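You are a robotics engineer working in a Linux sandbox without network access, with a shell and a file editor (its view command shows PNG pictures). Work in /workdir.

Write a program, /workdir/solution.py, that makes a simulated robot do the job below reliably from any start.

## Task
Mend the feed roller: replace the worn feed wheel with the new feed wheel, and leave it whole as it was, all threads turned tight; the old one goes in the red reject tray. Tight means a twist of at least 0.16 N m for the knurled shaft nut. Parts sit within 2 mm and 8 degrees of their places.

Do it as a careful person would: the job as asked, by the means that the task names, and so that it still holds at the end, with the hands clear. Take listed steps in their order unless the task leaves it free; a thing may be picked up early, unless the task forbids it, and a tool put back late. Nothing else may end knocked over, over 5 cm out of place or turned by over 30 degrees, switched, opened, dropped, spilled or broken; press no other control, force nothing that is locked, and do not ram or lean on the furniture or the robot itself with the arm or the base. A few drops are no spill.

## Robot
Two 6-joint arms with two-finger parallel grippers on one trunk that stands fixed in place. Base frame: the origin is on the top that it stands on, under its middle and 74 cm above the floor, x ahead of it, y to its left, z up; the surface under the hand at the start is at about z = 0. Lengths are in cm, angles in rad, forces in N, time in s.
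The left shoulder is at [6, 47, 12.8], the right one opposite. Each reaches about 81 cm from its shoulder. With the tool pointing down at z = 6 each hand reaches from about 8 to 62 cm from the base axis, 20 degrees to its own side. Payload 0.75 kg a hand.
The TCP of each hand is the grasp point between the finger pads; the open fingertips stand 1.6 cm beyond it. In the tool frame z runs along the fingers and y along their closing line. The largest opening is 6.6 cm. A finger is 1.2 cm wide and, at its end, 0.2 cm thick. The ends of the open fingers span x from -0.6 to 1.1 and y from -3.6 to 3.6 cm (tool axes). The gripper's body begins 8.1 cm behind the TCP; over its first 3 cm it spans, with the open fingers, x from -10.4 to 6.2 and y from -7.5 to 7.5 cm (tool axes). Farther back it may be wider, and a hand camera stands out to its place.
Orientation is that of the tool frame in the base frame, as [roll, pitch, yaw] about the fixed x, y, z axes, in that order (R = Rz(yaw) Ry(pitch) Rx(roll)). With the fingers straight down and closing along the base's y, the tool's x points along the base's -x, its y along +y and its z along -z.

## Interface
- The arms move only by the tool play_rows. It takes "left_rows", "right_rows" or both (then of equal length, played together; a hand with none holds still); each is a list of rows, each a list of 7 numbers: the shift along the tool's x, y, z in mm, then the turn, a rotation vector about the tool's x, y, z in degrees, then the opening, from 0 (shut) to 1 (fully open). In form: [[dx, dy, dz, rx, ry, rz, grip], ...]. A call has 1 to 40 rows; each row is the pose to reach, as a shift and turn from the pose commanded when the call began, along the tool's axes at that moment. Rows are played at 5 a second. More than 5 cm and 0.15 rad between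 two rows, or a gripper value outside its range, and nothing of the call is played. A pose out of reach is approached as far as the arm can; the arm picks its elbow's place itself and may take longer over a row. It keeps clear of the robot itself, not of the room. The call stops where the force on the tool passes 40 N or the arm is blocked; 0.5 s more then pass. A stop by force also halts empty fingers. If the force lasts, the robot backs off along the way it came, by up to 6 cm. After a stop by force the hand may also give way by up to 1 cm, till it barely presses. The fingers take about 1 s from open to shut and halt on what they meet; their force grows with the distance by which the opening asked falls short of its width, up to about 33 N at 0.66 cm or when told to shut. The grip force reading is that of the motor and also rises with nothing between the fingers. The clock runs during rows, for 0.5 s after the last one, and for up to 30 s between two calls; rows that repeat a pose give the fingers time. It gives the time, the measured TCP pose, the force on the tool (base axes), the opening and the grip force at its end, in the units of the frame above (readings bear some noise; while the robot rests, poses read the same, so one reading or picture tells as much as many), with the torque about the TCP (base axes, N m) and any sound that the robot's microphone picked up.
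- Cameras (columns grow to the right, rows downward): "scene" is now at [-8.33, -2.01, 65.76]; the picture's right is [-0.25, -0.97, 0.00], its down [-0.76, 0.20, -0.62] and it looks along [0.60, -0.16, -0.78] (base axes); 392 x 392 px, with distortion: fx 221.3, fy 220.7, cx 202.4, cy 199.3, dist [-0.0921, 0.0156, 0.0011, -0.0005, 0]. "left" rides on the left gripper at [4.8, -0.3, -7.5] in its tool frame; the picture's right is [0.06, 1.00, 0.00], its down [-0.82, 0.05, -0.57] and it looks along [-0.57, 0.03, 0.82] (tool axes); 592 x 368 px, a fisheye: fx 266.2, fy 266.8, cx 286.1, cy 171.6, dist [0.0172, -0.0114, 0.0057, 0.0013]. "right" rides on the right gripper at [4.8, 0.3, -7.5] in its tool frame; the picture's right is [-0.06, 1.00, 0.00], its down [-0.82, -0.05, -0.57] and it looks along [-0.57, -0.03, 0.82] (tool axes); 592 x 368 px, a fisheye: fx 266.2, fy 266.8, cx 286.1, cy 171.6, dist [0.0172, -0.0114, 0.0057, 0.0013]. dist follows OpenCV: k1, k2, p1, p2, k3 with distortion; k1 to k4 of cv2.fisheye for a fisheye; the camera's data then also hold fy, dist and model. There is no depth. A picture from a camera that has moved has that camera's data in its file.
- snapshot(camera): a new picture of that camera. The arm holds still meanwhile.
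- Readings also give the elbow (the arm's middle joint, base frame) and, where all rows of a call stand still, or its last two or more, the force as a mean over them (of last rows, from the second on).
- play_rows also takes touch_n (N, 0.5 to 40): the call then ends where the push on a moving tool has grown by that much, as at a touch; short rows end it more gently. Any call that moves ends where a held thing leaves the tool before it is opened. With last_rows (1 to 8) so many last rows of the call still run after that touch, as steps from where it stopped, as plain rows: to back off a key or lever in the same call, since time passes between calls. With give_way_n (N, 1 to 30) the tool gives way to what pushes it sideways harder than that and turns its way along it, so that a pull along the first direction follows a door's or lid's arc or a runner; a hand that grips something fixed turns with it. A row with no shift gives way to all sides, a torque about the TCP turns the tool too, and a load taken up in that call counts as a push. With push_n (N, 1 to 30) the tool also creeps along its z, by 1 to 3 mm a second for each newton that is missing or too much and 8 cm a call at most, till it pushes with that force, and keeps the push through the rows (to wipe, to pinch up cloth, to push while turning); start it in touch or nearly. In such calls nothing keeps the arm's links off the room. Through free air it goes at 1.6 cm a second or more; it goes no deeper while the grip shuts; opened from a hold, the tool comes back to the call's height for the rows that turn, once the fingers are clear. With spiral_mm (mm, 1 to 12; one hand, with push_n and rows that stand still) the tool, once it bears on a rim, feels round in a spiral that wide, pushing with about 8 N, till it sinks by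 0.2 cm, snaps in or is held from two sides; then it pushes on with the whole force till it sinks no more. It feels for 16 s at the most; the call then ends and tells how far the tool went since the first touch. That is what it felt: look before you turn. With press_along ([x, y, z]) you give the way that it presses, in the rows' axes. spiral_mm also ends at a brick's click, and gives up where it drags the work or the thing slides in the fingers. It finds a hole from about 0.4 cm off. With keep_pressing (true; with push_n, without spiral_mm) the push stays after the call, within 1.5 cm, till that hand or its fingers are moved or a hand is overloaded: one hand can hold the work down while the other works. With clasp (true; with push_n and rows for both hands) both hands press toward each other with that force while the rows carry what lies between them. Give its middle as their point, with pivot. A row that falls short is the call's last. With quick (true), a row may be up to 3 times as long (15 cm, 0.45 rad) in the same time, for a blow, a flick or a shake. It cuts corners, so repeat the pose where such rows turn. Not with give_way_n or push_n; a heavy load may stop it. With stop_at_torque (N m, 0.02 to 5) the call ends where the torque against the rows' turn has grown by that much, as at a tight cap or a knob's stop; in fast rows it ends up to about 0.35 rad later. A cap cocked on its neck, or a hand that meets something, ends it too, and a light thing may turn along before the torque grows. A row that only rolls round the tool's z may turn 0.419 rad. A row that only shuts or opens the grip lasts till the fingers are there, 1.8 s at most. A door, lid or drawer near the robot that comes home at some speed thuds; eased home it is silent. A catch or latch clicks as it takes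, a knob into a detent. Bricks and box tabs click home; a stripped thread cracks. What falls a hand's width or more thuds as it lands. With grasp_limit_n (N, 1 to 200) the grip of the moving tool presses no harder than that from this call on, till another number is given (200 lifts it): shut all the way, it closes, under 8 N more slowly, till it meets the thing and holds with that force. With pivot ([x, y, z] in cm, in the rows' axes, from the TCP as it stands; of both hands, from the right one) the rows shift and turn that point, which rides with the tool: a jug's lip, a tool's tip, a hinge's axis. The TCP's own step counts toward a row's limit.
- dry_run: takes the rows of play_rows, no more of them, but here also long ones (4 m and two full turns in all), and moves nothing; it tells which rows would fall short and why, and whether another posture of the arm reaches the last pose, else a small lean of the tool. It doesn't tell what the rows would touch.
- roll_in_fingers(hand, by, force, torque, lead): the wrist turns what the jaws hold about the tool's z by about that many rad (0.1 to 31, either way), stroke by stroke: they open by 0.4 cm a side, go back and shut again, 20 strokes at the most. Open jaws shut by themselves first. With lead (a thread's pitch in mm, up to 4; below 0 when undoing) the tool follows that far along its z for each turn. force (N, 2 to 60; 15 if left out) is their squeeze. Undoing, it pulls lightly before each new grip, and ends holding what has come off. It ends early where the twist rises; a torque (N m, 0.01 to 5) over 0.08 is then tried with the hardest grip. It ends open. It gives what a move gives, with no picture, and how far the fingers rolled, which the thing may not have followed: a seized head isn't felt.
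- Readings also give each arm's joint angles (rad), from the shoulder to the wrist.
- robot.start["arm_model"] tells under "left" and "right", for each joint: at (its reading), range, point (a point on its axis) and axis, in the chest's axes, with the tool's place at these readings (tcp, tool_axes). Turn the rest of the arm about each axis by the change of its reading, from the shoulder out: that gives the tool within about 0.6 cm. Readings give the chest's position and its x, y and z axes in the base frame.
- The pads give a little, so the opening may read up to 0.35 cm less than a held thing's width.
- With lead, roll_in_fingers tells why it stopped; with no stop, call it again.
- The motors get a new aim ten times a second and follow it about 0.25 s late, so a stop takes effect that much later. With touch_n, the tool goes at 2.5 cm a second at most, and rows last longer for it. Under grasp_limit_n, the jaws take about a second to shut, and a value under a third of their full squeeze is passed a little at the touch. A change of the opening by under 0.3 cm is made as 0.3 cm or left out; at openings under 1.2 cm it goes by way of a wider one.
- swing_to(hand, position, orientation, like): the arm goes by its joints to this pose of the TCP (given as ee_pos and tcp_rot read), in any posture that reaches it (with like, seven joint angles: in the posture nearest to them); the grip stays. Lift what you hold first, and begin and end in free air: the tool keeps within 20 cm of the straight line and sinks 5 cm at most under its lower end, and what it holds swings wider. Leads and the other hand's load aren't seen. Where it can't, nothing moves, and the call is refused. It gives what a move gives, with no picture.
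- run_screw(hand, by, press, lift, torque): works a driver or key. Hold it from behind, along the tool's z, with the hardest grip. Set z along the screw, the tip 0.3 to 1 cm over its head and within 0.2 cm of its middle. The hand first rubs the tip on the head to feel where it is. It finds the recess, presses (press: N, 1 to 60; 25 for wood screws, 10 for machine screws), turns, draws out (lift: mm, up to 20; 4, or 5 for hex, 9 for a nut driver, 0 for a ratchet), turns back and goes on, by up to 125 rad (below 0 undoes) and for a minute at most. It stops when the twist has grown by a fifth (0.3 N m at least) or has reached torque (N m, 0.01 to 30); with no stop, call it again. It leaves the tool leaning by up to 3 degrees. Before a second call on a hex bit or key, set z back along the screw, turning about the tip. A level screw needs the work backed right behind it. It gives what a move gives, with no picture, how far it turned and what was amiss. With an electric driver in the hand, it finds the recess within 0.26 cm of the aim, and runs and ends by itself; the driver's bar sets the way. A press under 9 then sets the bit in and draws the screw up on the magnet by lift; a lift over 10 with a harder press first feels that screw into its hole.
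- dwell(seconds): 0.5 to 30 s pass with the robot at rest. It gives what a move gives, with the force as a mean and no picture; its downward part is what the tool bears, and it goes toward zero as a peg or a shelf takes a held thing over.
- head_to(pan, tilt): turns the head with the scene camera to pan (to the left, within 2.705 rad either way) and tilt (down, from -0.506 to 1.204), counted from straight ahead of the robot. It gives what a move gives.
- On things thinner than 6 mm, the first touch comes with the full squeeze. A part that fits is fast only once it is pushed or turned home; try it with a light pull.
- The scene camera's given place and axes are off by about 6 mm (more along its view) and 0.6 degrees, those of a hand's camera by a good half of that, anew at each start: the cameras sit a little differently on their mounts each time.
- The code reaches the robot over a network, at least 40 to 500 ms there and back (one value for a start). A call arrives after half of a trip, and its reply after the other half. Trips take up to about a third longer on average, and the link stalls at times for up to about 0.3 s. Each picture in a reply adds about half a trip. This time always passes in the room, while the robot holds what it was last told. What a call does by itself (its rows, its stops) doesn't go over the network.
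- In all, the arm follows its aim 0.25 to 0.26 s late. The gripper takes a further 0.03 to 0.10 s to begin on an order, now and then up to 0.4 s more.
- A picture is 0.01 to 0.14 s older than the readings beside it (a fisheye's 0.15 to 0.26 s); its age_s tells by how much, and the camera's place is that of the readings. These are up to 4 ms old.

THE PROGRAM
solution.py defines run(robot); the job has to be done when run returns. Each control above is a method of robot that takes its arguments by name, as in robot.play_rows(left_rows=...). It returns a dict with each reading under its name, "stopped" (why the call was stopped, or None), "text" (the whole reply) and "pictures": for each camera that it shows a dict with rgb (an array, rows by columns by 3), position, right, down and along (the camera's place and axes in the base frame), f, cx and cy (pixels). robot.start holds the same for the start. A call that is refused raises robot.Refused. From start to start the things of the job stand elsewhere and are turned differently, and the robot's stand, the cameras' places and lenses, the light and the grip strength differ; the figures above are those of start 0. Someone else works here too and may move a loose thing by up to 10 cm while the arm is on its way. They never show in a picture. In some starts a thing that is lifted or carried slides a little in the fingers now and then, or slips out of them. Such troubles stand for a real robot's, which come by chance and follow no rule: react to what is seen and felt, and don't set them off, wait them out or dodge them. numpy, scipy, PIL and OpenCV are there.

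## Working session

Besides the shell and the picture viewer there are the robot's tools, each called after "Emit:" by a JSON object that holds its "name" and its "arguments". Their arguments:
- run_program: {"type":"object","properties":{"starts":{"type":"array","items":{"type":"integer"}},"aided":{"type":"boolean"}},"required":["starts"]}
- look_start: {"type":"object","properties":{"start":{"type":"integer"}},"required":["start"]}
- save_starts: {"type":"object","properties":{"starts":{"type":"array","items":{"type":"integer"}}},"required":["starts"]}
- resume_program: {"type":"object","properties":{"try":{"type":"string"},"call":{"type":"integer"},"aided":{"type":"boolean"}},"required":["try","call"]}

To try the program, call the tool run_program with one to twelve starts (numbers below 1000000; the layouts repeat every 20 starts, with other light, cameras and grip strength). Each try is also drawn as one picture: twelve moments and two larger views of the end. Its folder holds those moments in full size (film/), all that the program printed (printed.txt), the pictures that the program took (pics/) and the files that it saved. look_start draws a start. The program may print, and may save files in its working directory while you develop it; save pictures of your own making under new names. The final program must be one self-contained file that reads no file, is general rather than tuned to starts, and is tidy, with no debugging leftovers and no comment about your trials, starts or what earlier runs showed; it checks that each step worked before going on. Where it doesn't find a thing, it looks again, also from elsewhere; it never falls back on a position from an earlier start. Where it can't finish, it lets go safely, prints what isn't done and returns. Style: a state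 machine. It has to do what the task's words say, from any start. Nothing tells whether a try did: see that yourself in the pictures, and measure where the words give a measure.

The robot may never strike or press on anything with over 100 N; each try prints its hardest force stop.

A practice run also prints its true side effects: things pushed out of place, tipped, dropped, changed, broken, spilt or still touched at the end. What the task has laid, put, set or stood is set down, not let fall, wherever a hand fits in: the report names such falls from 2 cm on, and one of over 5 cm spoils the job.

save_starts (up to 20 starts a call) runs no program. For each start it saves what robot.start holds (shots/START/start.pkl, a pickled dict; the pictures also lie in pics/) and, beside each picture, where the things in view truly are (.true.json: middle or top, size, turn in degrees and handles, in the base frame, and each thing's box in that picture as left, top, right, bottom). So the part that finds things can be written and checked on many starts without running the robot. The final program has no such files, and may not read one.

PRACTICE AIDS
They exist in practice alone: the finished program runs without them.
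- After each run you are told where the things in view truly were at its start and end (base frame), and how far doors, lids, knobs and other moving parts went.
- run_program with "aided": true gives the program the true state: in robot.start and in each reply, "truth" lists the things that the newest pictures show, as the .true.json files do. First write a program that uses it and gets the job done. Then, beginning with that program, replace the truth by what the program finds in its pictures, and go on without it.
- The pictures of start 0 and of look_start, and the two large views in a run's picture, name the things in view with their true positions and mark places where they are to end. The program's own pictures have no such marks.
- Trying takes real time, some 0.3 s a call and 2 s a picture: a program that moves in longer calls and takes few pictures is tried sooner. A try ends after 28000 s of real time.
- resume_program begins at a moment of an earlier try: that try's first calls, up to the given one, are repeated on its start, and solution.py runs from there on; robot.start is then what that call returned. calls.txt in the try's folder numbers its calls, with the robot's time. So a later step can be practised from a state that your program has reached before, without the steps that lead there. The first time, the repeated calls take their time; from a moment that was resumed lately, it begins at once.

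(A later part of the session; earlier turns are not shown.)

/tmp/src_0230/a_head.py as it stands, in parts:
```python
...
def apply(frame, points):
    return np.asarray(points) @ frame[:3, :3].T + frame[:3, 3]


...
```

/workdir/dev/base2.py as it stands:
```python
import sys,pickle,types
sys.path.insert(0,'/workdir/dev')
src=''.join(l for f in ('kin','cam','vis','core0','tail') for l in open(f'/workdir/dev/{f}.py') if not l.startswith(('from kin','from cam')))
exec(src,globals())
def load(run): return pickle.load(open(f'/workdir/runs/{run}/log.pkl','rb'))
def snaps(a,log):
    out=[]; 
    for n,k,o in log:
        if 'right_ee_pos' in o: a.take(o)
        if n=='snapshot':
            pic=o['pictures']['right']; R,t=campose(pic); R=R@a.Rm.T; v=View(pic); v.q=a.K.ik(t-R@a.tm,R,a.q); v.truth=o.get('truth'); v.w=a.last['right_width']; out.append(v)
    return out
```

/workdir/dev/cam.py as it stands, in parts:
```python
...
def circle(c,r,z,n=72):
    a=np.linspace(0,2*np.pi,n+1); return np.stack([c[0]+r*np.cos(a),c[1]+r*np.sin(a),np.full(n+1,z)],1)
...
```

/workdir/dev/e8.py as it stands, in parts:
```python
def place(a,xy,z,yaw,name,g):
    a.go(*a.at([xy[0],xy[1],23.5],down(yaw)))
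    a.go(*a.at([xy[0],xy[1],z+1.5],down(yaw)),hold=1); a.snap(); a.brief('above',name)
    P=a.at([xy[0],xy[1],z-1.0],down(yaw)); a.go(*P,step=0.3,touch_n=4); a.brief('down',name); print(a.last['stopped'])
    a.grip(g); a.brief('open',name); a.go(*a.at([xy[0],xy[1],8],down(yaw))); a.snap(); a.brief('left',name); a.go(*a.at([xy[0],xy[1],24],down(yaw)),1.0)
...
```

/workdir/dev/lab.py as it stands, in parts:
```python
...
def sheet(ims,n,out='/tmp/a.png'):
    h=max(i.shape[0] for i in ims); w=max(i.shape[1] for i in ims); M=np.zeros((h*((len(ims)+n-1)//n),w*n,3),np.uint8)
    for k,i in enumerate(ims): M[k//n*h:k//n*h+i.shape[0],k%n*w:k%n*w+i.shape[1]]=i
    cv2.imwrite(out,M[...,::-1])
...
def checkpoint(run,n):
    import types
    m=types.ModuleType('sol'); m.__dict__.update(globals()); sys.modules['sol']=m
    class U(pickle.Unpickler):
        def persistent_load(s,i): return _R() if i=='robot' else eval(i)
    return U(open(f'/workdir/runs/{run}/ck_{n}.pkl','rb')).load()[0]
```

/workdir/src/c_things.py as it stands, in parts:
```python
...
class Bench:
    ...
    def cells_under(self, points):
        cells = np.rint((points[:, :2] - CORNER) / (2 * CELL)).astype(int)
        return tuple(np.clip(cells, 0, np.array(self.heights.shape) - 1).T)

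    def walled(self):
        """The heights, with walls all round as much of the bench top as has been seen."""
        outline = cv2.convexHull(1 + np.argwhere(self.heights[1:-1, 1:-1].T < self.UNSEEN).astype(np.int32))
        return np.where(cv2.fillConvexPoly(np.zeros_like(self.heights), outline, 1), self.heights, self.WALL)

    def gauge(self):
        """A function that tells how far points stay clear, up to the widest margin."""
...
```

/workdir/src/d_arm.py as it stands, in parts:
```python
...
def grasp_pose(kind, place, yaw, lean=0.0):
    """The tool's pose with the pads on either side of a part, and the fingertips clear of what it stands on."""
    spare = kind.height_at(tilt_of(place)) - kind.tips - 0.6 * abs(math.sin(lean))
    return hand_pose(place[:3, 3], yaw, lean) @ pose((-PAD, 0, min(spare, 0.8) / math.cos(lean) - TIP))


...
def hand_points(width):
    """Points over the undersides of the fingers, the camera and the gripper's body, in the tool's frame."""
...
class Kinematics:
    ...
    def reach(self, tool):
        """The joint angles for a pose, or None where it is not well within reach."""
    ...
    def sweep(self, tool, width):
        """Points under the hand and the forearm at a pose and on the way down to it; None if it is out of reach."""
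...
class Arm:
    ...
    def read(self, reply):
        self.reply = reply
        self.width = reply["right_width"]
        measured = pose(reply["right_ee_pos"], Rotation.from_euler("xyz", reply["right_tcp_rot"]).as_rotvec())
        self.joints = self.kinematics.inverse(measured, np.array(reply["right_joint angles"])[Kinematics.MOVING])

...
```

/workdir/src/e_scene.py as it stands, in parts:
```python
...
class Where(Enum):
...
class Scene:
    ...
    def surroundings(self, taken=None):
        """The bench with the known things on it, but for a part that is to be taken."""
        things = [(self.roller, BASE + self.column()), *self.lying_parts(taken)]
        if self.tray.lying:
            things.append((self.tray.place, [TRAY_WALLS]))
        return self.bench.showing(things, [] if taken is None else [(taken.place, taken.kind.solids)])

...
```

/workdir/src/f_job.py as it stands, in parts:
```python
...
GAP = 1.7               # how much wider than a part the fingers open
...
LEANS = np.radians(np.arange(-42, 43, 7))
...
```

Emit:
{"name": "run_program", "arguments": {"starts": [41,42,43,44,45,46,47,48], "aided": true}}

```text
start 41: the program ran to its end; ended at 387 s after 204 calls; force stops 0; side effects: none; picture: runs/038_start41/film.png
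truly, at the start (base frame, cm): feed wheel middle [39.6, -14.5, 5.6], turned -90.0 degrees; wheel spacer middle [39.6, -14.5, 7.6], turned -90.0 degrees; feed wheel middle [29.0, -17.7, 1.2], turned 5.0 degrees; wheel spacer middle [39.6, -14.5, 11.6], turned -90.0 degrees; feed wheel middle [39.6, -14.5, 13.6], turned -90.0 degrees; chain sprocket middle [39.6, -14.5, 16.8], turned -90.0 degrees; knurled shaft nut middle [39.6, -14.5, 18.3], turned -90.0 degrees; worn feed wheel middle [39.6, -14.5, 9.6], turned -90.0 degrees; red reject tray top [50.6, -0.5, 0.4], turned -90.0 degrees; rail thumb nut middle [28.6, 41.5, 2.7], turned -90.0 degrees; terminal rail middle [34.1, 39.0, 3.1], turned -90.0 degrees; rail thumb nut middle [28.6, 36.5, 2.7], turned -90.0 degrees; housing end plate middle [40.6, 39.0, 3.4], turned -90.0 degrees; cable grommet middle [23.9, 34.0, 2.7], turned -90.0 degrees; housing parts board middle [35.1, 39.0, 1.3], turned -90.0 degrees; housing end plate middle [46.1, 39.0, 3.4], turned -90.0 degrees
truly, at the end (base frame, cm): feed wheel middle [39.6, -14.5, 5.6], turned -90.0 degrees; wheel spacer middle [39.6, -14.5, 7.6], turned -90.0 degrees; feed wheel middle [29.0, -17.7, 1.2], turned 5.0 degrees; wheel spacer middle [17.8, -49.4, 1.4], turned 163.0 degrees; feed wheel middle [22.5, -9.6, 1.2], turned -25.0 degrees; ball bearing middle [30.7, -27.6, 0.6], turned -56.0 degrees; chain sprocket middle [40.7, -29.8, 0.8], turned -67.0 degrees; knurled shaft nut middle [30.4, -5.7, 0.7], turned -21.0 degrees; worn feed wheel middle [39.6, -14.5, 9.6], turned -90.0 degrees; red reject tray top [50.6, -0.5, 0.4], turned -90.0 degrees; rail thumb nut middle [28.6, 41.5, 2.7], turned -90.0 degrees; terminal rail middle [34.1, 39.0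, 3.1], turned -90.0 degrees; rail thumb nut middle [28.6, 36.5, 2.7], turned -90.0 degrees; housing end plate middle [40.6, 39.0, 3.4], turned -90.0 degrees; cable grommet middle [23.9, 34.0, 2.7], turned -90.0 degrees; housing parts board middle [35.1, 39.0, 1.3], turned -90.0 degrees
truly, parts that move: housing front flange turns from 0 (shut) to 110 (open) degrees: -0 at the start, -0 to -0 on the way, -0 at the end; housing rear flange turns from 0 (shut) to 110 (open) degrees: -0 at the start, -0 to -0 on the way, -0 at the end
spacer 157+47 r4.7 ([([-21.8, -34.9, 1.4], 90)], 'ASTRAY') SE FE SE FE SE FE SE FE SE FE SE FE SE FE SE FE SE GI WI FAIL
calls 204 t=386.4 real=412

start 42: the program ran to its end; ended at 312 s after 159 calls; force stops 0; side effects: none; picture: runs/038_start42/film.png
truly, at the start (base frame, cm): feed wheel middle [34.6, -19.5, 5.6], turned -90.0 degrees; wheel spacer middle [34.6, -19.5, 7.6], turned -90.0 degrees; feed wheel middle [33.3, -31.4, 1.2], turned -47.0 degrees; wheel spacer middle [34.6, -19.5, 11.6], turned -90.0 degrees; feed wheel middle [34.6, -19.5, 13.6], turned -90.0 degrees; ball bearing middle [34.6, -19.5, 15.4], turned -90.0 degrees; chain sprocket middle [34.6, -19.5, 16.8], turned -90.0 degrees; knurled shaft nut middle [34.6, -19.5, 18.3], turned -90.0 degrees; worn feed wheel middle [34.6, -19.5, 9.6], turned -90.0 degrees; red reject tray top [45.6, -5.5, 0.4], turned -90.0 degrees; housing end plate middle [35.6, 34.0, 3.4], turned -90.0 degrees; rail thumb nut middle [23.6, 36.5, 2.7], turned -90.0 degrees; terminal rail middle [29.1, 34.0, 3.1], turned -90.0 degrees; housing end plate middle [41.1, 34.0, 3.4], turned -90.0 degrees; rail thumb nut middle [23.6, 31.5, 2.7], turned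 -90.0 degrees; housing parts board middle [30.1, 34.0, 1.3], turned -90.0 degrees
truly, at the end (base frame, cm): feed wheel middle [34.6, -19.5, 5.6], turned -90.0 degrees; wheel spacer middle [34.6, -19.5, 7.6], turned -90.0 degrees; feed wheel middle [33.3, -31.4, 1.2], turned -47.0 degrees; wheel spacer middle [34.6, -19.5, 11.6], turned -90.0 degrees; feed wheel middle [34.6, -19.5, 13.6], turned -90.0 degrees; ball bearing middle [41.4, -18.2, 0.6], turned -82.0 degrees; chain sprocket middle [19.8, -20.1, 0.8], turned -32.0 degrees; knurled shaft nut middle [25.8, -9.9, 0.7], turned -20.0 degrees; worn feed wheel middle [34.6, -19.5, 9.6], turned -90.0 degrees; red reject tray top [45.6, -5.5, 0.4], turned -90.0 degrees; housing end plate middle [35.6, 34.0, 3.4], turned -90.0 degrees; rail thumb nut middle [23.6, 36.5, 2.7], turned -90.0 degrees; terminal rail middle [29.1, 34.0, 3.1], turned -90.0 degrees; housing end plate middle [41.1, 34.0, 3.4], turned -90.0 degrees; rail thumb nut middle [23.6, 31.5, 2.7], turned -90.0 degrees; housing parts board middle [30.1, 34.0, 1.3], turned -90.0 degrees
truly, parts that move: housing rear flange turns from 0 (shut) to 110 (open) degrees: -0 at the start, -0 to -0 on the way, -0 at the end; housing front flange turns from 0 (shut) to 110 (open) degrees: -0 at the start, -0 to -0 on the way, -0 at the end
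bearing 125+34 r7.2 ([([6.8, 1.3, 0.6], 0)], 'BENCH') SE FE SE FE SE FE SE FE SE FE SE FE SE FE SE FE SE GI WI FAIL
calls 159 t=312.4 real=360

start 43: the program ran to its end; ended at 603 s after 255 calls; force stops 0; side effects: roll nut was dropped, not set down; picture: runs/038_start43/film.png
truly, at the start (base frame, cm): feed wheel middle [39.6, -14.5, 5.6], turned -90.0 degrees; wheel spacer middle [39.6, -14.5, 7.6], turned -90.0 degrees; feed wheel middle [49.0, -21.0, 1.2], turned 57.0 degrees; wheel spacer middle [39.6, -14.5, 11.6], turned -90.0 degrees; feed wheel middle [39.6, -14.5, 13.6], turned -90.0 degrees; ball bearing middle [39.6, -14.5, 15.4], turned -90.0 degrees; chain sprocket middle [39.6, -14.5, 16.8], turned -90.0 degrees; knurled shaft nut middle [39.6, -14.5, 18.3], turned -90.0 degrees; worn feed wheel middle [39.6, -14.5, 9.6], turned -90.0 degrees; red reject tray top [50.6, -0.5, 0.4], turned -90.0 degrees; rail thumb nut middle [28.6, 41.5, 2.7], turned -90.0 degrees; terminal rail middle [34.1, 39.0, 3.1], turned -90.0 degrees; rail thumb nut middle [28.6, 36.5, 2.7], turned -90.0 degrees; housing end plate middle [40.6, 39.0, 3.4], turned -90.0 degrees; cable grommet middle [23.9, 34.0, 2.7], turned -90.0 degrees; housing parts board middle [35.1, 39.0, 1.3], turned -90.0 degrees
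truly, at the end (base frame, cm): feed wheel middle [39.6, -14.5, 5.6], turned -90.0 degrees; wheel spacer middle [39.6, -14.5, 7.6], turned -90.0 degrees; feed wheel middle [53.4, -20.9, 1.2], turned 62.0 degrees; wheel spacer middle [39.6, -14.5, 11.6], turned -90.0 degrees; feed wheel middle [39.6, -14.5, 13.6], turned -90.0 degrees; ball bearing middle [39.6, -14.5, 15.4], turned -89.0 degrees; chain sprocket middle [39.6, -14.5, 16.8], turned -88.0 degrees; knurled shaft nut middle [24.8, 8.0, 1.5], turned 77.0 degrees; worn feed wheel middle [39.6, -14.5, 9.6], turned -90.0 degrees; red reject tray top [50.6, -0.5, 0.4], turned -90.0 degrees; rail thumb nut middle [28.6, 41.5, 2.7], turned -90.0 degrees; terminal rail middle [34.1, 39.0, 3.1], turned -90.0 degrees; rail thumb nut middle [28.6, 36.5, 2.7], turned -90.0 degrees; housing end plate middle [40.6, 39.0, 3.4], turned -90.0 degrees; cable grommet middle [23.9, 34.0, 2.7], turned -90.0 degrees; housing parts board middle [35.1, 39.0, 1.3], turned -90.0 degrees
truly, parts that move: housing front flange turns from 0 (shut) to 110 (open) degrees: -0 at the start, -0 to -0 on the way, -0 at the end; housing rear flange turns from 0 (shut) to 110 (open) degrees: -0 at the start, -0 to -0 on the way, -0 at the end
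nut 85+48 r4.1 ([([7.7, -7.5, 0.7], 0)], 'BENCH') SE SE* FE 
nut 133+68 r2.6 ([([-1.6, -29.3, 1.5], 90)], 'BENCH') SE FE SE FE SE FE SE FE PA FE 
nut 201+54 r4.0 ([([-14.8, 22.5, 1.5], 90)], 'ASTRAY') SE FE SE FE SE FE SE FE SE FE SE FE SE FE SE FE SE GI WI FAIL
calls 255 t=602.8 real=599

start 44: the program ran to its end; ended at 1535 s after 757 calls; force stops 0; side effects: roll nut on the floor; roll nut was dropped, not set down; picture: runs/038_start44/film.png
truly, at the start (base frame, cm): feed wheel middle [39.6, -14.5, 5.6], turned -90.0 degrees; wheel spacer middle [39.6, -14.5, 7.6], turned -90.0 degrees; feed wheel middle [48.7, -19.9, 1.2], turned -42.0 degrees; wheel spacer middle [39.6, -14.5, 11.6], turned -90.0 degrees; feed wheel middle [39.6, -14.5, 13.6], turned -90.0 degrees; chain sprocket middle [39.6, -14.5, 16.8], turned -90.0 degrees; knurled shaft nut middle [39.6, -14.5, 18.3], turned -90.0 degrees; worn feed wheel middle [39.6, -14.5, 9.6], turned -90.0 degrees; red reject tray top [50.6, -0.5, 0.4], turned -90.0 degrees; rail thumb nut middle [28.6, 41.5, 2.7], turned -90.0 degrees; terminal rail middle [34.1, 39.0, 3.1], turned -90.0 degrees; rail thumb nut middle [28.6, 36.5, 2.7], turned -90.0 degrees; housing end plate middle [40.6, 39.0, 3.4], turned -90.0 degrees; cable grommet middle [23.9, 34.0, 2.7], turned -90.0 degrees; housing parts board middle [35.1, 39.0, 1.3], turned -90.0 degrees; rail spacer middle [28.6, 31.5, 2.4], turned -90.0 degrees
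truly, at the end (base frame, cm): feed wheel middle [39.6, -14.5, 5.6], turned -90.0 degrees; wheel spacer middle [39.6, -14.5, 7.6], turned -90.0 degrees; feed wheel middle [48.7, -19.9, 1.2], turned -42.0 degrees; wheel spacer middle [39.6, -14.5, 11.6], turned -90.0 degrees; feed wheel middle [39.6, -14.5, 13.6], turned -90.0 degrees; chain sprocket middle [39.6, -14.5, 16.8], turned -90.0 degrees; worn feed wheel middle [39.6, -14.5, 9.6], turned -90.0 degrees; red reject tray top [50.6, -0.5, 0.4], turned -90.0 degrees; rail thumb nut middle [28.6, 41.5, 2.7], turned -90.0 degrees; terminal rail middle [34.1, 39.0, 3.1], turned -90.0 degrees; rail thumb nut middle [28.6, 36.5, 2.7], turned -90.0 degrees; housing end plate middle [40.6, 39.0, 3.4], turned -90.0 degrees; cable grommet middle [23.9, 34.0, 2.7], turned -90.0 degrees; housing parts board middle [35.1, 39.0, 1.3], turned -90.0 degrees; rail spacer middle [28.6, 31.5, 2.4], turned -90.0 degrees; housing end plate middle [46.1, 39.0, 3.4], turned -90.0 degrees
truly, parts that move: housing front flange turns from 0 (shut) to 110 (open) degrees: -0 at the start, -0 to -0 on the way, -0 at the end; housing rear flange turns from 0 (shut) to 110 (open) degrees: -0 at the start, -0 to -0 on the way, -0 at the end
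nut 88+52 r7.9 ([([-7.3, 5.2, 0.7], 0)], 'BENCH') SE FE PA FE SE FE 
nut 140+39 r7.9 ([([11.1, 16.0, 1.1], 180)], 'ASTRAY') SE FE PA FE 
nut 179+31 r7.5 ([([-0.6, -10.1, 0.7], 180)], 'BENCH') SE FE PA SE FE 
nut 210+547 r7.9 ([([-526.5, 386.0, -72.5], 90)], 'LOST') SE SE SE SE SE SE SE SE SE GI WI FAIL
calls 757 t=1534.6 real=1368

start 45: the program ran to its end; ended at 369 s after 181 calls; force stops 0; side effects: none; picture: runs/038_start45/film.png
truly, at the start (base frame, cm): feed wheel middle [39.6, -14.5, 5.6], turned -90.0 degrees; wheel spacer middle [39.6, -14.5, 7.6], turned -90.0 degrees; feed wheel middle [28.1, -10.8, 1.2], turned 155.0 degrees; wheel spacer middle [39.6, -14.5, 11.6], turned -90.0 degrees; feed wheel middle [39.6, -14.5, 13.6], turned -90.0 degrees; ball bearing middle [39.6, -14.5, 15.4], turned -90.0 degrees; chain sprocket middle [39.6, -14.5, 16.8], turned -90.0 degrees; knurled shaft nut middle [39.6, -14.5, 18.3], turned -90.0 degrees; worn feed wheel middle [39.6, -14.5, 9.6], turned -90.0 degrees; red reject tray top [50.6, -0.5, 0.4], turned -90.0 degrees; rail thumb nut middle [28.6, 41.5, 2.7], turned -90.0 degrees; terminal rail middle [34.1, 39.0, 3.1], turned -90.0 degrees; rail thumb nut middle [28.6, 36.5, 2.7], turned -90.0 degrees; housing end plate middle [40.6, 39.0, 3.4], turned -90.0 degrees; housing parts board middle [35.1, 39.0, 1.3], turned -90.0 degrees; cable grommet middle [23.9, 34.0, 2.7], turned -90.0 degrees
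truly, at the end (base frame, cm): feed wheel middle [39.6, -14.5, 5.6], turned -90.0 degrees; wheel spacer middle [39.6, -14.5, 7.6], turned -90.0 degrees; feed wheel middle [28.1, -10.8, 1.2], turned 155.0 degrees; wheel spacer middle [39.6, -14.5, 11.6], turned -90.0 degrees; feed wheel middle [39.6, -14.5, 13.6], turned -90.0 degrees; ball bearing middle [39.6, -14.5, 15.4], turned -90.0 degrees; chain sprocket middle [39.6, -14.5, 16.8], turned -90.0 degrees; knurled shaft nut middle [17.4, -34.1, 1.5], turned 36.0 degrees; worn feed wheel middle [39.6, -14.5, 9.6], turned -90.0 degrees; red reject tray top [50.6, -0.5, 0.4], turned -90.0 degrees; rail thumb nut middle [28.6, 41.5, 2.7], turned -90.0 degrees; terminal rail middle [34.1, 39.0, 3.1], turned -90.0 degrees; rail thumb nut middle [28.6, 36.5, 2.7], turned -90.0 degrees; housing end plate middle [40.6, 39.0, 3.4], turned -90.0 degrees; cable grommet middle [23.9, 34.0, 2.7], turned -90.0 degrees; housing parts board middle [35.1, 39.0, 1.3], turned -90.0 degrees
truly, parts that move: housing rear flange turns from 0 (shut) to 110 (open) degrees: -0 at the start, -0 to -0 on the way, -0 at the end; housing front flange turns from 0 (shut) to 110 (open) degrees: -0 at the start, -0 to -0 on the way, -0 at the end
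nut 88+41 r2.9 ([([-21.5, -2.3, 0.7], 0)], 'BENCH') SE FE 
nut 129+52 r6.3 ([([-22.2, -19.6, 1.5], 90)], 'BENCH') SE FE SE FE SE FE SE FE SE FE SE FE SE FE SE FE SE GI WI FAIL
calls 181 t=368.9 real=380

start 46: the program ran to its end; ended at 415 s after 222 calls; force stops 0; side effects: none; picture: runs/038_start46/film.png
truly, at the start (base frame, cm): feed wheel middle [39.6, -14.5, 5.6], turned -90.0 degrees; wheel spacer middle [39.6, -14.5, 7.6], turned -90.0 degrees; feed wheel middle [34.6, -3.1, 1.2], turned 138.0 degrees; wheel spacer middle [39.6, -14.5, 11.6], turned -90.0 degrees; feed wheel middle [39.6, -14.5, 13.6], turned -90.0 degrees; chain sprocket middle [39.6, -14.5, 16.8], turned -90.0 degrees; knurled shaft nut middle [39.6, -14.5, 18.3], turned -90.0 degrees; worn feed wheel middle [39.6, -14.5, 9.6], turned -90.0 degrees; red reject tray top [42.2, -29.9, 0.4], turned -166.0 degrees; rail thumb nut middle [28.6, 41.5, 2.7], turned -90.0 degrees; terminal rail middle [34.1, 39.0, 3.1], turned -90.0 degrees; rail thumb nut middle [28.6, 36.5, 2.7], turned -90.0 degrees; housing end plate middle [40.6, 39.0, 3.4], turned -90.0 degrees; housing parts board middle [35.1, 39.0, 1.3], turned -90.0 degrees; cable grommet middle [23.9, 34.0, 2.7], turned -90.0 degrees; housing end plate middle [46.1, 39.0, 3.4], turned -90.0 degrees
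truly, at the end (base frame, cm): feed wheel middle [39.6, -14.5, 5.6], turned -90.0 degrees; wheel spacer middle [39.6, -14.5, 7.6], turned -90.0 degrees; feed wheel middle [34.6, -3.1, 1.2], turned 138.0 degrees; wheel spacer middle [33.4, 1.4, 1.4], turned -91.0 degrees; feed wheel middle [24.3, -4.1, 1.2], turned -27.0 degrees; ball bearing middle [22.3, -20.2, 0.6], turned -53.0 degrees; chain sprocket middle [28.2, -26.1, 0.8], turned -51.0 degrees; knurled shaft nut middle [26.1, -12.1, 0.7], turned -26.0 degrees; worn feed wheel middle [39.6, -14.5, 9.6], turned -90.0 degrees; red reject tray top [42.2, -29.9, 0.4], turned -166.0 degrees; rail thumb nut middle [28.6, 41.5, 2.7], turned -90.0 degrees; terminal rail middle [34.1, 39.0, 3.1], turned -90.0 degrees; rail thumb nut middle [28.6, 36.5, 2.7], turned -90.0 degrees; housing end plate middle [40.6, 39.0, 3.4], turned -90.0 degrees; cable grommet middle [23.9, 34.0, 2.7], turned -90.0 degrees; housing parts board middle [35.1, 39.0, 1.3], turned -90.0 degrees
truly, parts that move: housing front flange turns from 0 (shut) to 110 (open) degrees: -0 at the start, -0 to -0 on the way, -0 at the end; housing rear flange turns from 0 (shut) to 110 (open) degrees: -0 at the start, -0 to -0 on the way, -0 at the end
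spacer 159+63 r7.0 ([([-6.2, 15.9, 1.4], 90)], 'ASTRAY') SE FE SE FE SE FE SE FE SE FE SE FE SE FE SE FE SE GI WI FAIL
calls 222 t=415.3 real=456

start 47: the program ran to its end; ended at 660 s after 334 calls; force stops 0; side effects: none; picture: runs/038_start47/film.png
truly, at the start (base frame, cm): feed wheel middle [39.6, -14.5, 5.6], turned -90.0 degrees; wheel spacer middle [39.6, -14.5, 7.6], turned -90.0 degrees; feed wheel middle [25.4, -8.9, 1.2], turned -48.0 degrees; wheel spacer middle [39.6, -14.5, 11.6], turned -90.0 degrees; feed wheel middle [39.6, -14.5, 13.6], turned -90.0 degrees; ball bearing middle [39.6, -14.5, 15.4], turned -90.0 degrees; chain sprocket middle [39.6, -14.5, 16.8], turned -90.0 degrees; knurled shaft nut middle [39.6, -14.5, 18.3], turned -90.0 degrees; worn feed wheel middle [39.6, -14.5, 9.6], turned -90.0 degrees; rail thumb nut middle [28.6, 41.5, 2.7], turned -90.0 degrees; terminal rail middle [34.1, 39.0, 3.1], turned -90.0 degrees; rail thumb nut middle [28.6, 36.5, 2.7], turned -90.0 degrees; housing end plate middle [40.6, 39.0, 3.4], turned -90.0 degrees; cable grommet middle [23.9, 34.0, 2.7], turned -90.0 degrees; housing parts board middle [35.1, 39.0, 1.3], turned -90.0 degrees; housing end plate middle [46.1, 39.0, 3.4], turned -90.0 degrees
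truly, at the end (base frame, cm): feed wheel middle [39.6, -14.5, 5.6], turned -90.0 degrees; wheel spacer middle [39.6, -14.5, 7.6], turned -90.0 degrees; feed wheel middle [31.6, -2.6, 1.2], turned -51.0 degrees; wheel spacer middle [39.6, -14.5, 11.6], turned -90.0 degrees; feed wheel middle [39.6, -14.5, 13.6], turned -90.0 degrees; ball bearing middle [27.8, -10.1, 0.6], turned -67.0 degrees; chain sprocket middle [25.8, -18.1, 0.8], turned -18.0 degrees; knurled shaft nut middle [37.3, -30.6, 0.7], turned -51.0 degrees; worn feed wheel middle [39.6, -14.5, 9.6], turned -90.0 degrees; rail thumb nut middle [28.6, 41.5, 2.7], turned -90.0 degrees; terminal rail middle [34.1, 39.0, 3.1], turned -90.0 degrees; rail thumb nut middle [28.6, 36.5, 2.7], turned -90.0 degrees; housing end plate middle [40.6, 39.0, 3.4], turned -90.0 degrees; cable grommet middle [23.9, 34.0, 2.7], turned -90.0 degrees; housing parts board middle [35.1, 39.0, 1.3], turned -90.0 degrees; housing end plate middle [46.1, 39.0, 3.4], turned -90.0 degrees
truly, parts that move: housing front flange turns from 0 (shut) to 110 (open) degrees: -0 at the start, -0 to -0 on the way, -0 at the end; housing rear flange turns from 0 (shut) to 110 (open) degrees: -0 at the start, -0 to -0 on the way, -0 at the end
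bearing 128+23 r4.3 ([], 'BENCH') SE FE SE FE SE FE 
bearing 151+41 r6.3 ([([-7.9, 1.3, 0.6], 0)], 'BENCH') SE FE PA SE* FE 
bearing 192+23 r6.4 ([([-4.5, -15.2, 1.3], 148)], 'ASTRAY') SE FE 
bearing 215+28 r6.2 ([], 'BENCH') SE FE 
bearing 243+42 r4.1 ([([-10.5, -0.4, 0.6], 180)], 'BENCH') SE FE PA FE 
bearing 285+38 r2.0 ([([-0.4, -13.8, 1.3], 28)], 'ASTRAY') SE FE PA FE 
calls 334 t=659.8 real=704

start 48: the program ran to its end; ended at 1527 s after 722 calls; force stops 0; side effects: none; picture: runs/038_start48/film.png
truly, at the start (base frame, cm): feed wheel middle [39.6, -14.5, 5.6], turned -90.0 degrees; wheel spacer middle [39.6, -14.5, 7.6], turned -90.0 degrees; feed wheel middle [43.1, -3.5, 1.2], turned 111.0 degrees; wheel spacer middle [39.6, -14.5, 11.6], turned -90.0 degrees; feed wheel middle [39.6, -14.5, 13.6], turned -90.0 degrees; ball bearing middle [39.6, -14.5, 15.4], turned -90.0 degrees; chain sprocket middle [39.6, -14.5, 16.8], turned -90.0 degrees; knurled shaft nut middle [39.6, -14.5, 18.3], turned -90.0 degrees; worn feed wheel middle [39.6, -14.5, 9.6], turned -90.0 degrees; red reject tray top [44.9, -28.3, 0.4], turned -63.0 degrees; rail thumb nut middle [28.6, 41.5, 2.7], turned -90.0 degrees; terminal rail middle [34.1, 39.0, 3.1], turned -90.0 degrees; rail thumb nut middle [28.6, 36.5, 2.7], turned -90.0 degrees; housing end plate middle [40.6, 39.0, 3.4], turned -90.0 degrees; cable grommet middle [23.9, 34.0, 2.7], turned -90.0 degrees; housing parts board middle [35.1, 39.0, 1.3], turned -90.0 degrees
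truly, at the end (base frame, cm): feed wheel middle [39.6, -14.5, 5.6], turned -90.0 degrees; wheel spacer middle [39.6, -14.5, 7.6], turned -90.0 degrees; feed wheel middle [43.1, -3.5, 1.2], turned 111.0 degrees; wheel spacer middle [55.6, -12.6, 1.4], turned -152.0 degrees; feed wheel middle [34.0, -32.1, 1.2], turned -68.0 degrees; ball bearing middle [28.1, -25.9, 0.6], turned -51.0 degrees; chain sprocket middle [26.7, -18.2, 0.8], turned -19.0 degrees; knurled shaft nut middle [28.0, -10.2, 0.7], turned -14.0 degrees; worn feed wheel middle [39.6, -14.5, 9.6], turned -90.0 degrees; red reject tray top [44.9, -28.3, 0.4], turned -63.0 degrees; rail thumb nut middle [28.6, 41.5, 2.7], turned -90.0 degrees; terminal rail middle [34.1, 39.0, 3.1], turned -90.0 degrees; housing end plate middle [40.6, 39.0, 3.4], turned -90.0 degrees; rail thumb nut middle [28.6, 36.5, 2.7], turned -90.0 degrees; cable grommet middle [23.9, 34.0, 2.7], turned -90.0 degrees; housing parts board middle [35.1, 39.0, 1.3], turned -90.0 degrees
truly, parts that move: housing rear flange turns from 0 (shut) to 110 (open) degrees: -0 at the start, -0 to -0 on the way, -0 at the end; housing front flange turns from 0 (shut) to 110 (open) degrees: -0 at the start, -0 to -0 on the way, -0 at the end
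spacer 148+25 r2.4 ([([-6.6, 12.0, 0.8], 0)], 'BENCH') SE FE 
spacer 173+206 r5.1 ([([-6.2, 13.8, 1.4], 90)], 'BENCH') SE FE SE SE SE FE PA SE FE PA FE 
spacer 379+88 r5.9 ([([-11.1, -42.4, 0.8], 180)], 'BENCH') SE FE PA FE 
spacer 467+46 r3.8 ([([14.9, 12.0, 0.8], 0)], 'BENCH') SE FE PA FE 
spacer 513+209 r6.8 ([([16.0, 1.9, 1.4], 90)], 'ASTRAY') SE FE SE FE SE FE SE SE FE SE SE FE SE FE SE GI WI FAIL
calls 722 t=1526.8 real=1381
```

```bash
cd /workdir && cat dev/slips.py; for n in 019 020 021 022 023 024 025 035 036 037 038; do python dev/slips.py $n 2>/dev/null | cut -c1-200; done | head -60
```

```text
import pickle,glob,sys,numpy as np
for r in sorted(glob.glob('/workdir/runs/0*/log.pkl')):
    if int(r.split('/')[-2][:3])<int(sys.argv[1]): continue
    try: L,D=pickle.load(open(r,'rb'))
    except Exception as e: continue
    prev=None
    for i,e in enumerate(L):
        n,name,k,o=e[:4]; ex=e[4] if len(e)>4 else {}
        if 'left the tool' in (o.get('stopped') or '') and prev:
            part=ex.get('part'); T0=[t for t in prev['truth'] if 'centre' in t]; 
            nxt=[x[3] for x in L[i:i+14] if 'truth' in x[3]]
            key={'nut':'shaft nut'}.get(part,part) if part else ''
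            a=[t for t in T0 if key in t['name']]; a=min(a,key=lambda t:np.linalg.norm(np.array(t['centre'])-prev['right_ee_pos'])) if a else None
            def pick(T):
                c=[t for t in T if 'centre' in t and a and t['name']==a['name'] and not any(u['name']==t['name'] and np.allclose(u['centre'],t['centre'],atol=.3) and u is not a for u in T0)]
                return [(t['centre'],t['tilt']) for t in c]
            rows=np.array(k.get('right_rows',[[0]*7]))
            print(r.split('/')[-2],n,ex.get('state'),part,'from',prev['right_ee_pos'],'stop',o['right_ee_pos'],o['stopped'][11:18],'/',len(rows),'->',pick(nxt[0]['truth']),pick(nxt[-1]['truth']) if pick(nxt[-1]['truth'])!=pick(nxt[0]['truth']) else '')
        if 'truth' in o and 'right_ee_pos' in o: prev=o
021_start21 258 PUT_ON bearing from [42.61, -28.64, 4.91] stop [42.51, -28.57, 16.47] row 6 ( / 15 -> [([43.1, -26.5, 0.6], 0)] 
021_start22 301 SCREW_ON nut from [25.58, -11.49, 4.67] stop [25.2, -11.33, 12.75] row 4 ( / 18 -> [([25.0, -11.6, 0.7], 0)] 
021_start27 77 PARK nut from [39.85, -14.78, 22.55] stop [38.61, -27.09, 12.0] row 36  / 37 -> [([38.2, -26.5, 0.7], 180)] 
021_start28 241 FETCH bearing from [31.45, -26.59, 1.96] stop [31.39, -26.68, 5.03] row 3 ( / 3 -> [([31.4, -26.4, 0.6], 0)] [([31.6, -26.4, 3.7], 0)]
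024_start27 412 PARK feed wheel from [41.03, -14.11, 19.97] stop [20.75, -21.25, 14.18] row 15  / 16 -> [([21.2, -19.4, 1.2], 0)] 
024_start27 507 PARK bearing from [28.53, -9.96, 3.09] stop [28.53, -9.97, 3.06] row 1 ( / 5 -> [([27.8, -10.1, 0.6], 0)] [([27.9, -10.0, 0.6], 0)]
025_start101 249 PUT_ON bearing from [30.64, -26.94, 4.69] stop [31.27, -25.69, 23.84] row 9 ( / 16 -> [([30.8, -27.4, 0.6], 0)] 
025_start101 264 PUT_ON bearing from [30.35, -26.77, 4.78] stop [30.39, -26.74, 5.15] row 1 ( / 20 -> [([31.5, -27.1, 0.6], 0)] [([31.5, -27.1, 3.5], 0)]
025_start102 78 UNSCREW nut from [34.43, -19.53, 20.75] stop [34.48, -19.48, 21.73] row 2 ( / 2 -> [([34.6, -19.5, 19.0], 0)] [([34.6, -19.5, 20.1], 0)]
025_start104 108 PARK sprocket from [39.78, -14.33, 21.45] stop [40.29, -25.69, 23.7] row 7 ( / 13 -> [([50.5, -49.7, 0.8], 180)] 
025_start104 208 FETCH feed wheel from [48.64, -19.92, 2.4] stop [48.71, -20.01, 5.41] row 3 ( / 3 -> [([48.7, -20.1, 1.2], 0)] [([48.8, -20.1, 1.2], 0)]
032_start104 332 TURN_OVER upturned sprocket from [49.61, -48.48, 4.59] stop [27.25, -15.88, 19.53] row 34  / 37 -> [] 
035_start107 336 FETCH sprocket from [25.96, -18.32, 2.38] stop [26.0, -18.3, 5.47] row 3 ( / 3 -> [([25.9, -18.0, 0.8], 0)] [([25.8, -18.2, 3.6], 0)]
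035_start120 112 PARK bearing from [39.58, -14.44, 21.05] stop [21.6, -15.32, 8.55] row 18  / 18 -> [([21.8, -15.6, 0.6], 0)] 
035_start121 120 TAKE_OFF bearing from [39.45, -14.05, 16.72] stop [39.42, -14.01, 18.61] row 6 ( / 10 -> [] 
035_start138 135 PARK feed wheel from [39.81, -14.92, 21.52] stop [35.42, -31.77, 8.77] row 14  / 14 -> [([35.3, -31.7, 1.2], 0)] 
036_start105 233 PUT_ON feed wheel from [23.57, -1.61, 4.98] stop [23.6, -1.56, 19.19] row 7 ( / 20 -> [([23.0, -1.7, 1.2], 0)] 
036_start121 117 PARK bearing from [39.44, -14.1, 21.12] stop [31.73, -23.05, 23.78] row 7 ( / 15 -> [] 
036_start122 80 UNSCREW nut from [34.51, -19.5, 20.71] stop [34.65, -19.56, 21.87] row 2 ( / 2 -> [([34.6, -19.5, 19.0], 0)] [([34.6, -19.5, 20.1], 0)]
036_start122 108 PARK sprocket from [34.73, -19.62, 21.48] stop [31.53, -19.61, 23.46] row 4 ( / 17 -> [([34.6, -19.5, 16.8], 0)] [([19.8, -20.2, 7.2], 0)]
036_start138 150 PARK spacer from [39.79, -14.92, 21.29] stop [35.46, -31.71, 8.57] row 14  / 14 -> [([35.4, -34.4, 0.8], 1)] [([35.4, -34.4, 0.8], 0)]
037_start24 88 PARK nut from [39.5, -14.36, 21.61] stop [28.22, -7.68, 12.36] row 28  / 29 -> [([27.4, -9.2, 0.7], 0)] 
037_start28 99 PARK sprocket from [39.76, -14.43, 21.47] stop [24.26, -14.03, 8.69] row 17  / 17 -> [([24.0, -14.0, 0.8], 0)] 
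038_start44 196 PARK nut from [39.04, -25.06, 4.67] stop [38.64, -28.79, 23.57] row 10  / 39 -> [] [([39.1, -30.3, 0.7], 180)]
038_start48 174 PARK spacer from [33.31, -2.44, 4.83] stop [32.42, -3.87, 22.31] row 8 ( / 15 -> [([33.3, -0.7, 1.4], 90)] [([33.4, -0.7, 1.4], 90)]
038_start48 340 PARK spacer from [33.57, -0.64, 4.77] stop [32.64, -2.69, 17.93] row 6 ( / 27 -> [] 
021_start21 258 PUT_ON bearing from [42.61, -28.64, 4.91] stop [42.51, -28.57, 16.47] row 6 ( / 15 -> [([43.1, -26.5, 0.6], 0)] 
021_start22 301 SCREW_ON nut from [25.58, -11.49, 4.67] stop [25.2, -11.33, 12.75] row 4 ( / 18 -> [([25.0, -11.6, 0.7], 0)] 
021_start27 77 PARK nut from [39.85, -14.78, 22.55] stop [38.61, -27.09, 12.0] row 36  / 37 -> [([38.2, -26.5, 0.7], 180)] 
021_start28 241 FETCH bearing from [31.45, -26.59, 1.96] stop [31.39, -26.68, 5.03] row 3 ( / 3 -> [([31.4, -26.4, 0.6], 0)] [([31.6, -26.4, 3.7], 0)]
024_start27 412 PARK feed wheel from [41.03, -14.11, 19.97] stop [20.75, -21.25, 14.18] row 15  / 16 -> [([21.2, -19.4, 1.2], 0)] 
024_start27 507 PARK bearing from [28.53, -9.96, 3.09] stop [28.53, -9.97, 3.06] row 1 ( / 5 -> [([27.8, -10.1, 0.6], 0)] [([27.9, -10.0, 0.6], 0)]
025_start101 249 PUT_ON bearing from [30.64, -26.94, 4.69] stop [31.27, -25.69, 23.84] row 9 ( / 16 -> [([30.8, -27.4, 0.6], 0)] 
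025_start101 264 PUT_ON bearing from [30.35, -26.77, 4.78] stop [30.39, -26.74, 5.15] row 1 ( / 20 -> [([31.5, -27.1, 0.6], 0)] [([31.5, -27.1, 3.5], 0)]
025_start102 78 UNSCREW nut from [34.43, -19.53, 20.75] stop [34.48, -19.48, 21.73] row 2 ( / 2 -> [([34.6, -19.5, 19.0], 0)] [([34.6, -19.5, 20.1], 0)]
025_start104 108 PARK sprocket from [39.78, -14.33, 21.45] stop [40.29, -25.69, 23.7] row 7 ( / 13 -> [([50.5, -49.7, 0.8], 180)] 
025_start104 208 FETCH feed wheel from [48.64, -19.92, 2.4] stop [48.71, -20.01, 5.41] row 3 ( / 3 -> [([48.7, -20.1, 1.2], 0)] [([48.8, -20.1, 1.2], 0)]
032_start104 332 TURN_OVER upturned sprocket from [49.61, -48.48, 4.59] stop [27.25, -15.88, 19.53] row 34  / 37 -> [] 
035_start107 336 FETCH sprocket from [25.96, -18.32, 2.38] stop [26.0, -18.3, 5.47] row 3 ( / 3 -> [([25.9, -18.0, 0.8], 0)] [([25.8, -18.2, 3.6], 0)]
035_start120 112 PARK bearing from [39.58, -14.44, 21.05] stop [21.6, -15.32, 8.55] row 18  / 18 -> [([21.8, -15.6, 0.6], 0)] 
035_start121 120 TAKE_OFF bearing from [39.45, -14.05, 16.72] stop [39.42, -14.01, 18.61] row 6 ( / 10 -> [] 
035_start138 135 PARK feed wheel from [39.81, -14.92, 21.52] stop [35.42, -31.77, 8.77] row 14  / 14 -> [([35.3, -31.7, 1.2], 0)] 
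036_start105 233 PUT_ON feed wheel from [23.57, -1.61, 4.98] stop [23.6, -1.56, 19.19] row 7 ( / 20 -> [([23.0, -1.7, 1.2], 0)] 
036_start121 117 PARK bearing from [39.44, -14.1, 21.12] stop [31.73, -23.05, 23.78] row 7 ( / 15 -> [] 
036_start122 80 UNSCREW nut from [34.51, -19.5, 20.71] stop [34.65, -19.56, 21.87] row 2 ( / 2 -> [([34.6, -19.5, 19.0], 0)] [([34.6, -19.5, 20.1], 0)]
036_start122 108 PARK sprocket from [34.73, -19.62, 21.48] stop [31.53, -19.61, 23.46] row 4 ( / 17 -> [([34.6, -19.5, 16.8], 0)] [([19.8, -20.2, 7.2], 0)]
036_start138 150 PARK spacer from [39.79, -14.92, 21.29] stop [35.46, -31.71, 8.57] row 14  / 14 -> [([35.4, -34.4, 0.8], 1)] [([35.4, -34.4, 0.8], 0)]
037_start24 88 PARK nut from [39.5, -14.36, 21.61] stop [28.22, -7.68, 12.36] row 28  / 29 -> [([27.4, -9.2, 0.7], 0)] 
037_start28 99 PARK sprocket from [39.76, -14.43, 21.47] stop [24.26, -14.03, 8.69] row 17  / 17 -> [([24.0, -14.0, 0.8], 0)] 
038_start44 196 PARK nut from [39.04, -25.06, 4.67] stop [38.64, -28.79, 23.57] row 10  / 39 -> [] [([39.1, -30.3, 0.7], 180)]
038_start48 174 PARK spacer from [33.31, -2.44, 4.83] stop [32.42, -3.87, 22.31] row 8 ( / 15 -> [([33.3, -0.7, 1.4], 90)] [([33.4, -0.7, 1.4], 90)]
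038_start48 340 PARK spacer from [33.57, -0.64, 4.77] stop [32.64, -2.69, 17.93] row 6 ( / 27 -> [] 
021_start21 258 PUT_ON bearing from [42.61, -28.64, 4.91] stop [42.51, -28.57, 16.47] row 6 ( / 15 -> [([43.1, -26.5, 0.6], 0)] 
021_start22 301 SCREW_ON nut from [25.58, -11.49, 4.67] stop [25.2, -11.33, 12.75] row 4 ( / 18 -> [([25.0, -11.6, 0.7], 0)] 
021_start27 77 PARK nut from [39.85, -14.78, 22.55] stop [38.61, -27.09, 12.0] row 36  / 37 -> [([38.2, -26.5, 0.7], 180)] 
021_start28 241 FETCH bearing from [31.45, -26.59, 1.96] stop [31.39, -26.68, 5.03] row 3 ( / 3 -> [([31.4, -26.4, 0.6], 0)] [([31.6, -26.4, 3.7], 0)]
024_start27 412 PARK feed wheel from [41.03, -14.11, 19.97] stop [20.75, -21.25, 14.18] row 15  / 16 -> [([21.2, -19.4, 1.2], 0)] 
024_start27 507 PARK bearing from [28.53, -9.96, 3.09] stop [28.53, -9.97, 3.06] row 1 ( / 5 -> [([27.8, -10.1, 0.6], 0)] [([27.9, -10.0, 0.6], 0)]
025_start101 249 PUT_ON bearing from [30.64, -26.94, 4.69] stop [31.27, -25.69, 23.84] row 9 ( / 16 -> [([30.8, -27.4, 0.6], 0)] 
025_start101 264 PUT_ON bearing from [30.35, -26.77, 4.78] stop [30.39, -26.74, 5.15] row 1 ( / 20 -> [([31.5, -27.1, 0.6], 0)] [([31.5, -27.1, 3.5], 0)]
```

```bash
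cd /workdir && for s in 45 46 43; do echo "-- $s"; n=$(grep "#### DROP" runs/038_start$s/dev.txt | tail -1 | cut -d' ' -f1); awk -v n=$n '$1>=n' runs/038_start$s/dev.txt | grep -v "sight\|NONE\|absence" | cut -c1-200 | sed -n '4,22p' | grep "fits\|SETB" | head -6; done; echo -- 43b; awk '$1>=133 && $1<201' runs/038_start43/dev.txt | grep "fits\|SETB" | grep -v NONE | cut -c1-200 | head -14; echo -- 48; awk '$1>=173 && $1<379' runs/038_start48/dev.txt | grep "fits\|SETB\|==" | grep -v NONE | cut -c1-200 | head -30
```

```text
-- 45
148   fits ['nut 0.63/24/0.63/L0.54', 'nut 0.61/23/0.61/L0.54'] [-22.25 -19.79   0.71] yaw 0.6 tilt 0.0 err [-0.05 -0.19 -0.79] yawerr 0.0 ttilt 90
152 !! SETBACK the nut does not lie as it did
156   fits ['nut 0.96/25/0.96/L0.45', 'nut 0.95/21/0.95/L0.71'] [-22.08 -19.75   1.6 ] yaw -8.6 tilt 88.9 err [ 0.12 -0.15  0.1 ] yawerr 0.0 ttilt 90
156 !! SETBACK the hand has no room
160   fits ['nut 1.00/25/1.00/L0.45', 'nut 1.00/25/1.00/L0.37'] [-22.21 -19.77   1.46] yaw -9.2 tilt 90.0 err [-0.01 -0.17 -0.04] yawerr 0.0 ttilt 90
160 !! SETBACK the hand has no room
-- 46
195   fits ['spacer 0.97/32/0.84/L0.36', 'spacer 0.96/26/0.81/L0.44'] [-6.17 16.01  1.19] yaw -1.1 tilt 89.1 err [ 0.03  0.11 -0.21] yawerr -0.1 ttilt 90
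195 !! SETBACK the hand has no room
198   fits ['spacer 1.00/36/0.82/L0.55', 'spacer 1.00/31/0.82/L0.56'] [-6.35 16.09  1.1 ] yaw -0.7 tilt 88.7 err [-0.15  0.19 -0.3 ] yawerr 0.3 ttilt 90
198 !! SETBACK the hand has no room
202   fits ['spacer 0.97/32/0.84/L0.48', 'spacer 0.91/21/0.81/L0.55'] [-6.18 15.98  1.27] yaw -1.4 tilt 89.8 err [ 0.02  0.08 -0.13] yawerr -0.4 ttilt 90
-- 43
217   fits ['nut 0.85/45/0.85/L0.98', 'nut 0.69/38/0.69/L0.87'] [-14.57  22.56   1.38] yaw -10.9 tilt 84.8 err [ 0.23  0.06 -0.12] yawerr 0.0 ttilt 90
217 !! SETBACK the hand has no room
220   fits ['nut 0.87/40/0.87/L0.99', 'nut 1.00/12/1.00/L0.54'] [-14.56  22.71   1.63] yaw -10.1 tilt 84.1 err [0.24 0.21 0.13] yawerr 0.0 ttilt 90
220 !! SETBACK the hand has no room
225   fits ['nut 1.00/52/1.00/L1.00', 'nut 1.00/52/1.00/L1.00'] [-14.73  22.54   1.55] yaw 30.4 tilt 90.3 err [0.07 0.04 0.05] yawerr 0.0 ttilt 90
225 !! SETBACK the hand has no room
-- 43b
155   fits ['nut 0.48/21/0.48/L0.94', 'nut 0.48/21/0.48/L0.94'] [ -1.09 -29.22   0.72] yaw -0.7 tilt 0.0 err [ 0.51  0.08 -0.78] yawerr 0.0 ttilt 90
158 !! SETBACK the nut does not lie as it did
162   fits ['nut 0.77/40/0.77/L0.95', 'nut 0.77/40/0.77/L0.95'] [ -1.45 -29.12   1.42] yaw 16.1 tilt 61.1 err [ 0.15  0.18 -0.08] yawerr 0.0 ttilt 90
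166 !! SETBACK the nut does not lie as it did
170   fits ['nut 0.90/45/0.90/L0.67', 'nut 0.92/44/0.92/L0.64'] [ -1.48 -29.35   1.42] yaw 6.6 tilt 84.1 err [ 0.12 -0.05 -0.08] yawerr 0.0 ttilt 90
173 !! SETBACK the nut does not lie as it did
176   fits ['nut 0.94/46/0.94/L0.99', 'nut 0.92/46/0.92/L0.99'] [ -1.6  -29.15   1.39] yaw 6.1 tilt 88.8 err [-0.    0.15 -0.11] yawerr 0.0 ttilt 90
180   fits ['nut 0.86/24/0.86/L0.57'] [ -1.5  -29.24   1.27] yaw 5.9 tilt 88.8 err [ 0.1   0.06 -0.23] yawerr 0.0 ttilt 90
195   fits ['nut 0.93/26/0.54/L1.00'] [-10.59   5.69   0.66] yaw 16.7 tilt 0.0 err [ 0.11 -0.01 -0.04] yawerr 0.0 ttilt 0
198   fits ['nut 0.77/34/0.77/L1.00'] [-10.7    5.74   0.64] yaw 16.7 tilt 0.1 err [ 0.    0.04 -0.06] yawerr 0.0 ttilt 0
-- 48
174 == SEARCH the spacer t=356.4 real=383
181   fits ['spacer 0.72/38/0.72/L0.82', 'spacer 0.72/38/0.72/L0.82'] [-5.9  14.27  0.8 ] yaw -0.1 tilt 0.0 err [ 0.3   0.47 -0.6 ] yawerr -9.1 ttilt 90
181 == FETCH the spacer t=366.9 real=393
184 !! SETBACK the spacer does not lie as it did
184 == SEARCH the spacer t=374.0 real=400
253 !! SETBACK the spacer was not found
253 == SEARCH the spacer t=525.1 real=537
321 !! SETBACK the spacer was not found
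321 == SEARCH the spacer t=677.1 real=671
333   fits ['spacer 0.86/32/0.86/L0.36', 'spacer 0.74/23/0.74/L0.44'] [-6.29 13.79  1.22] yaw 25.0 tilt 89.5 err [-0.09 -0.01 -0.18] yawerr 16.0 ttilt 90
333 == FETCH the spacer t=701.9 real=692
336   fits ['spacer 0.92/47/0.92/L0.52'] [-6.13 13.82  1.21] yaw 24.0 tilt 89.8 err [ 0.07  0.02 -0.19] yawerr 15.0 ttilt 90
339 == PARK the spacer t=719.5 real=705
340 !! SETBACK the spacer slipped from the fingers
340 == SEARCH the spacer t=723.1 real=710
354   fits ['spacer 0.88/49/0.88/L0.92', 'spacer 0.88/49/0.88/L0.92'] [-11.56  18.65   0.7 ] yaw -0.1 tilt 0.0 
354 == FETCH the spacer t=750.5 real=731
358   fits ['spacer 0.77/44/0.77/L0.90'] [-11.52  18.71   0.68] yaw -0.1 tilt 0.0 
361 == PARK the spacer t=767.0 real=744
372   fits ['spacer 0.75/43/0.75/L0.95'] [-13.53  12.27   0.72] yaw 35.6 tilt 0.0 
372 == FETCH the spacer t=786.5 real=764
376   fits ['spacer 0.69/37/0.69/L0.96'] [-13.55  12.3    0.71] yaw 35.6 tilt 0.0 
```

```bash
cd /workdir && cat > /tmp/v7.py <<'E'
exec(open('/workdir/dev/lab.py').read())
ims=[]
for run,n in(('038_start45',160),('038_start46',198),('038_start43',225),('038_start41',187)):
    import re
    cks=sorted(int(re.findall(r'ck_(\d+)',f)[0]) for f in glob.glob(f'/workdir/runs/{run}/ck_*.pkl'))
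    for c in sorted(cks,key=lambda c:abs(c-n)):
        job=checkpoint(run,c)
        if job.thing.where is Where.ASTRAY: break
    part=job.thing; kind,place=part.kind,part.place; axis=place[:3,2]; part.where=Where.LOST
    b=job.scene.surroundings(part); gauge=b.gauge(); first=math.atan2(axis[1],axis[0]); print(run,c,place[:3,3],'axis',math.degrees(first))
    for q in range(4):
        row=''
        for lean in LEANS:
            tool=grasp_pose(kind,place,first+q*math.pi/2,lean); w=(kind.width if q%2==0 else 2*kind.half)+GAP
            pts=job.kinematics.sweep(tool,w)
            row+=' R' if job.kinematics.reach(tool) is None else ' h' if gauge(apply(tool,hand_points(w)))==-math.inf else ' W' if pts is None else ' s' if gauge(pts)==-math.inf else ' +'
        print(q,row)
    im=cv2.applyColorMap(np.uint8(np.clip(b.walled()*8,0,255)),cv2.COLORMAP_JET)[...,::-1].copy(); r,c=b.cells_under(place[None,:3,3]); cv2.circle(im,(int(c[0]),int(r[0])),3,(255,255,255),1)
    ims.append(cv2.resize(im[::-1,::-1],None,fx=2,fy=2,interpolation=cv2.INTER_NEAREST))
sheet(ims,4)
E
python /tmp/v7.py
```

```text
Traceback (most recent call last):
  File "/tmp/v7.py", line 8, in <module>
    if job.thing.where is Where.ASTRAY: break
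       ^^^^^^^^^^^^^^^
AttributeError: 'NoneType' object has no attribute 'where'
```

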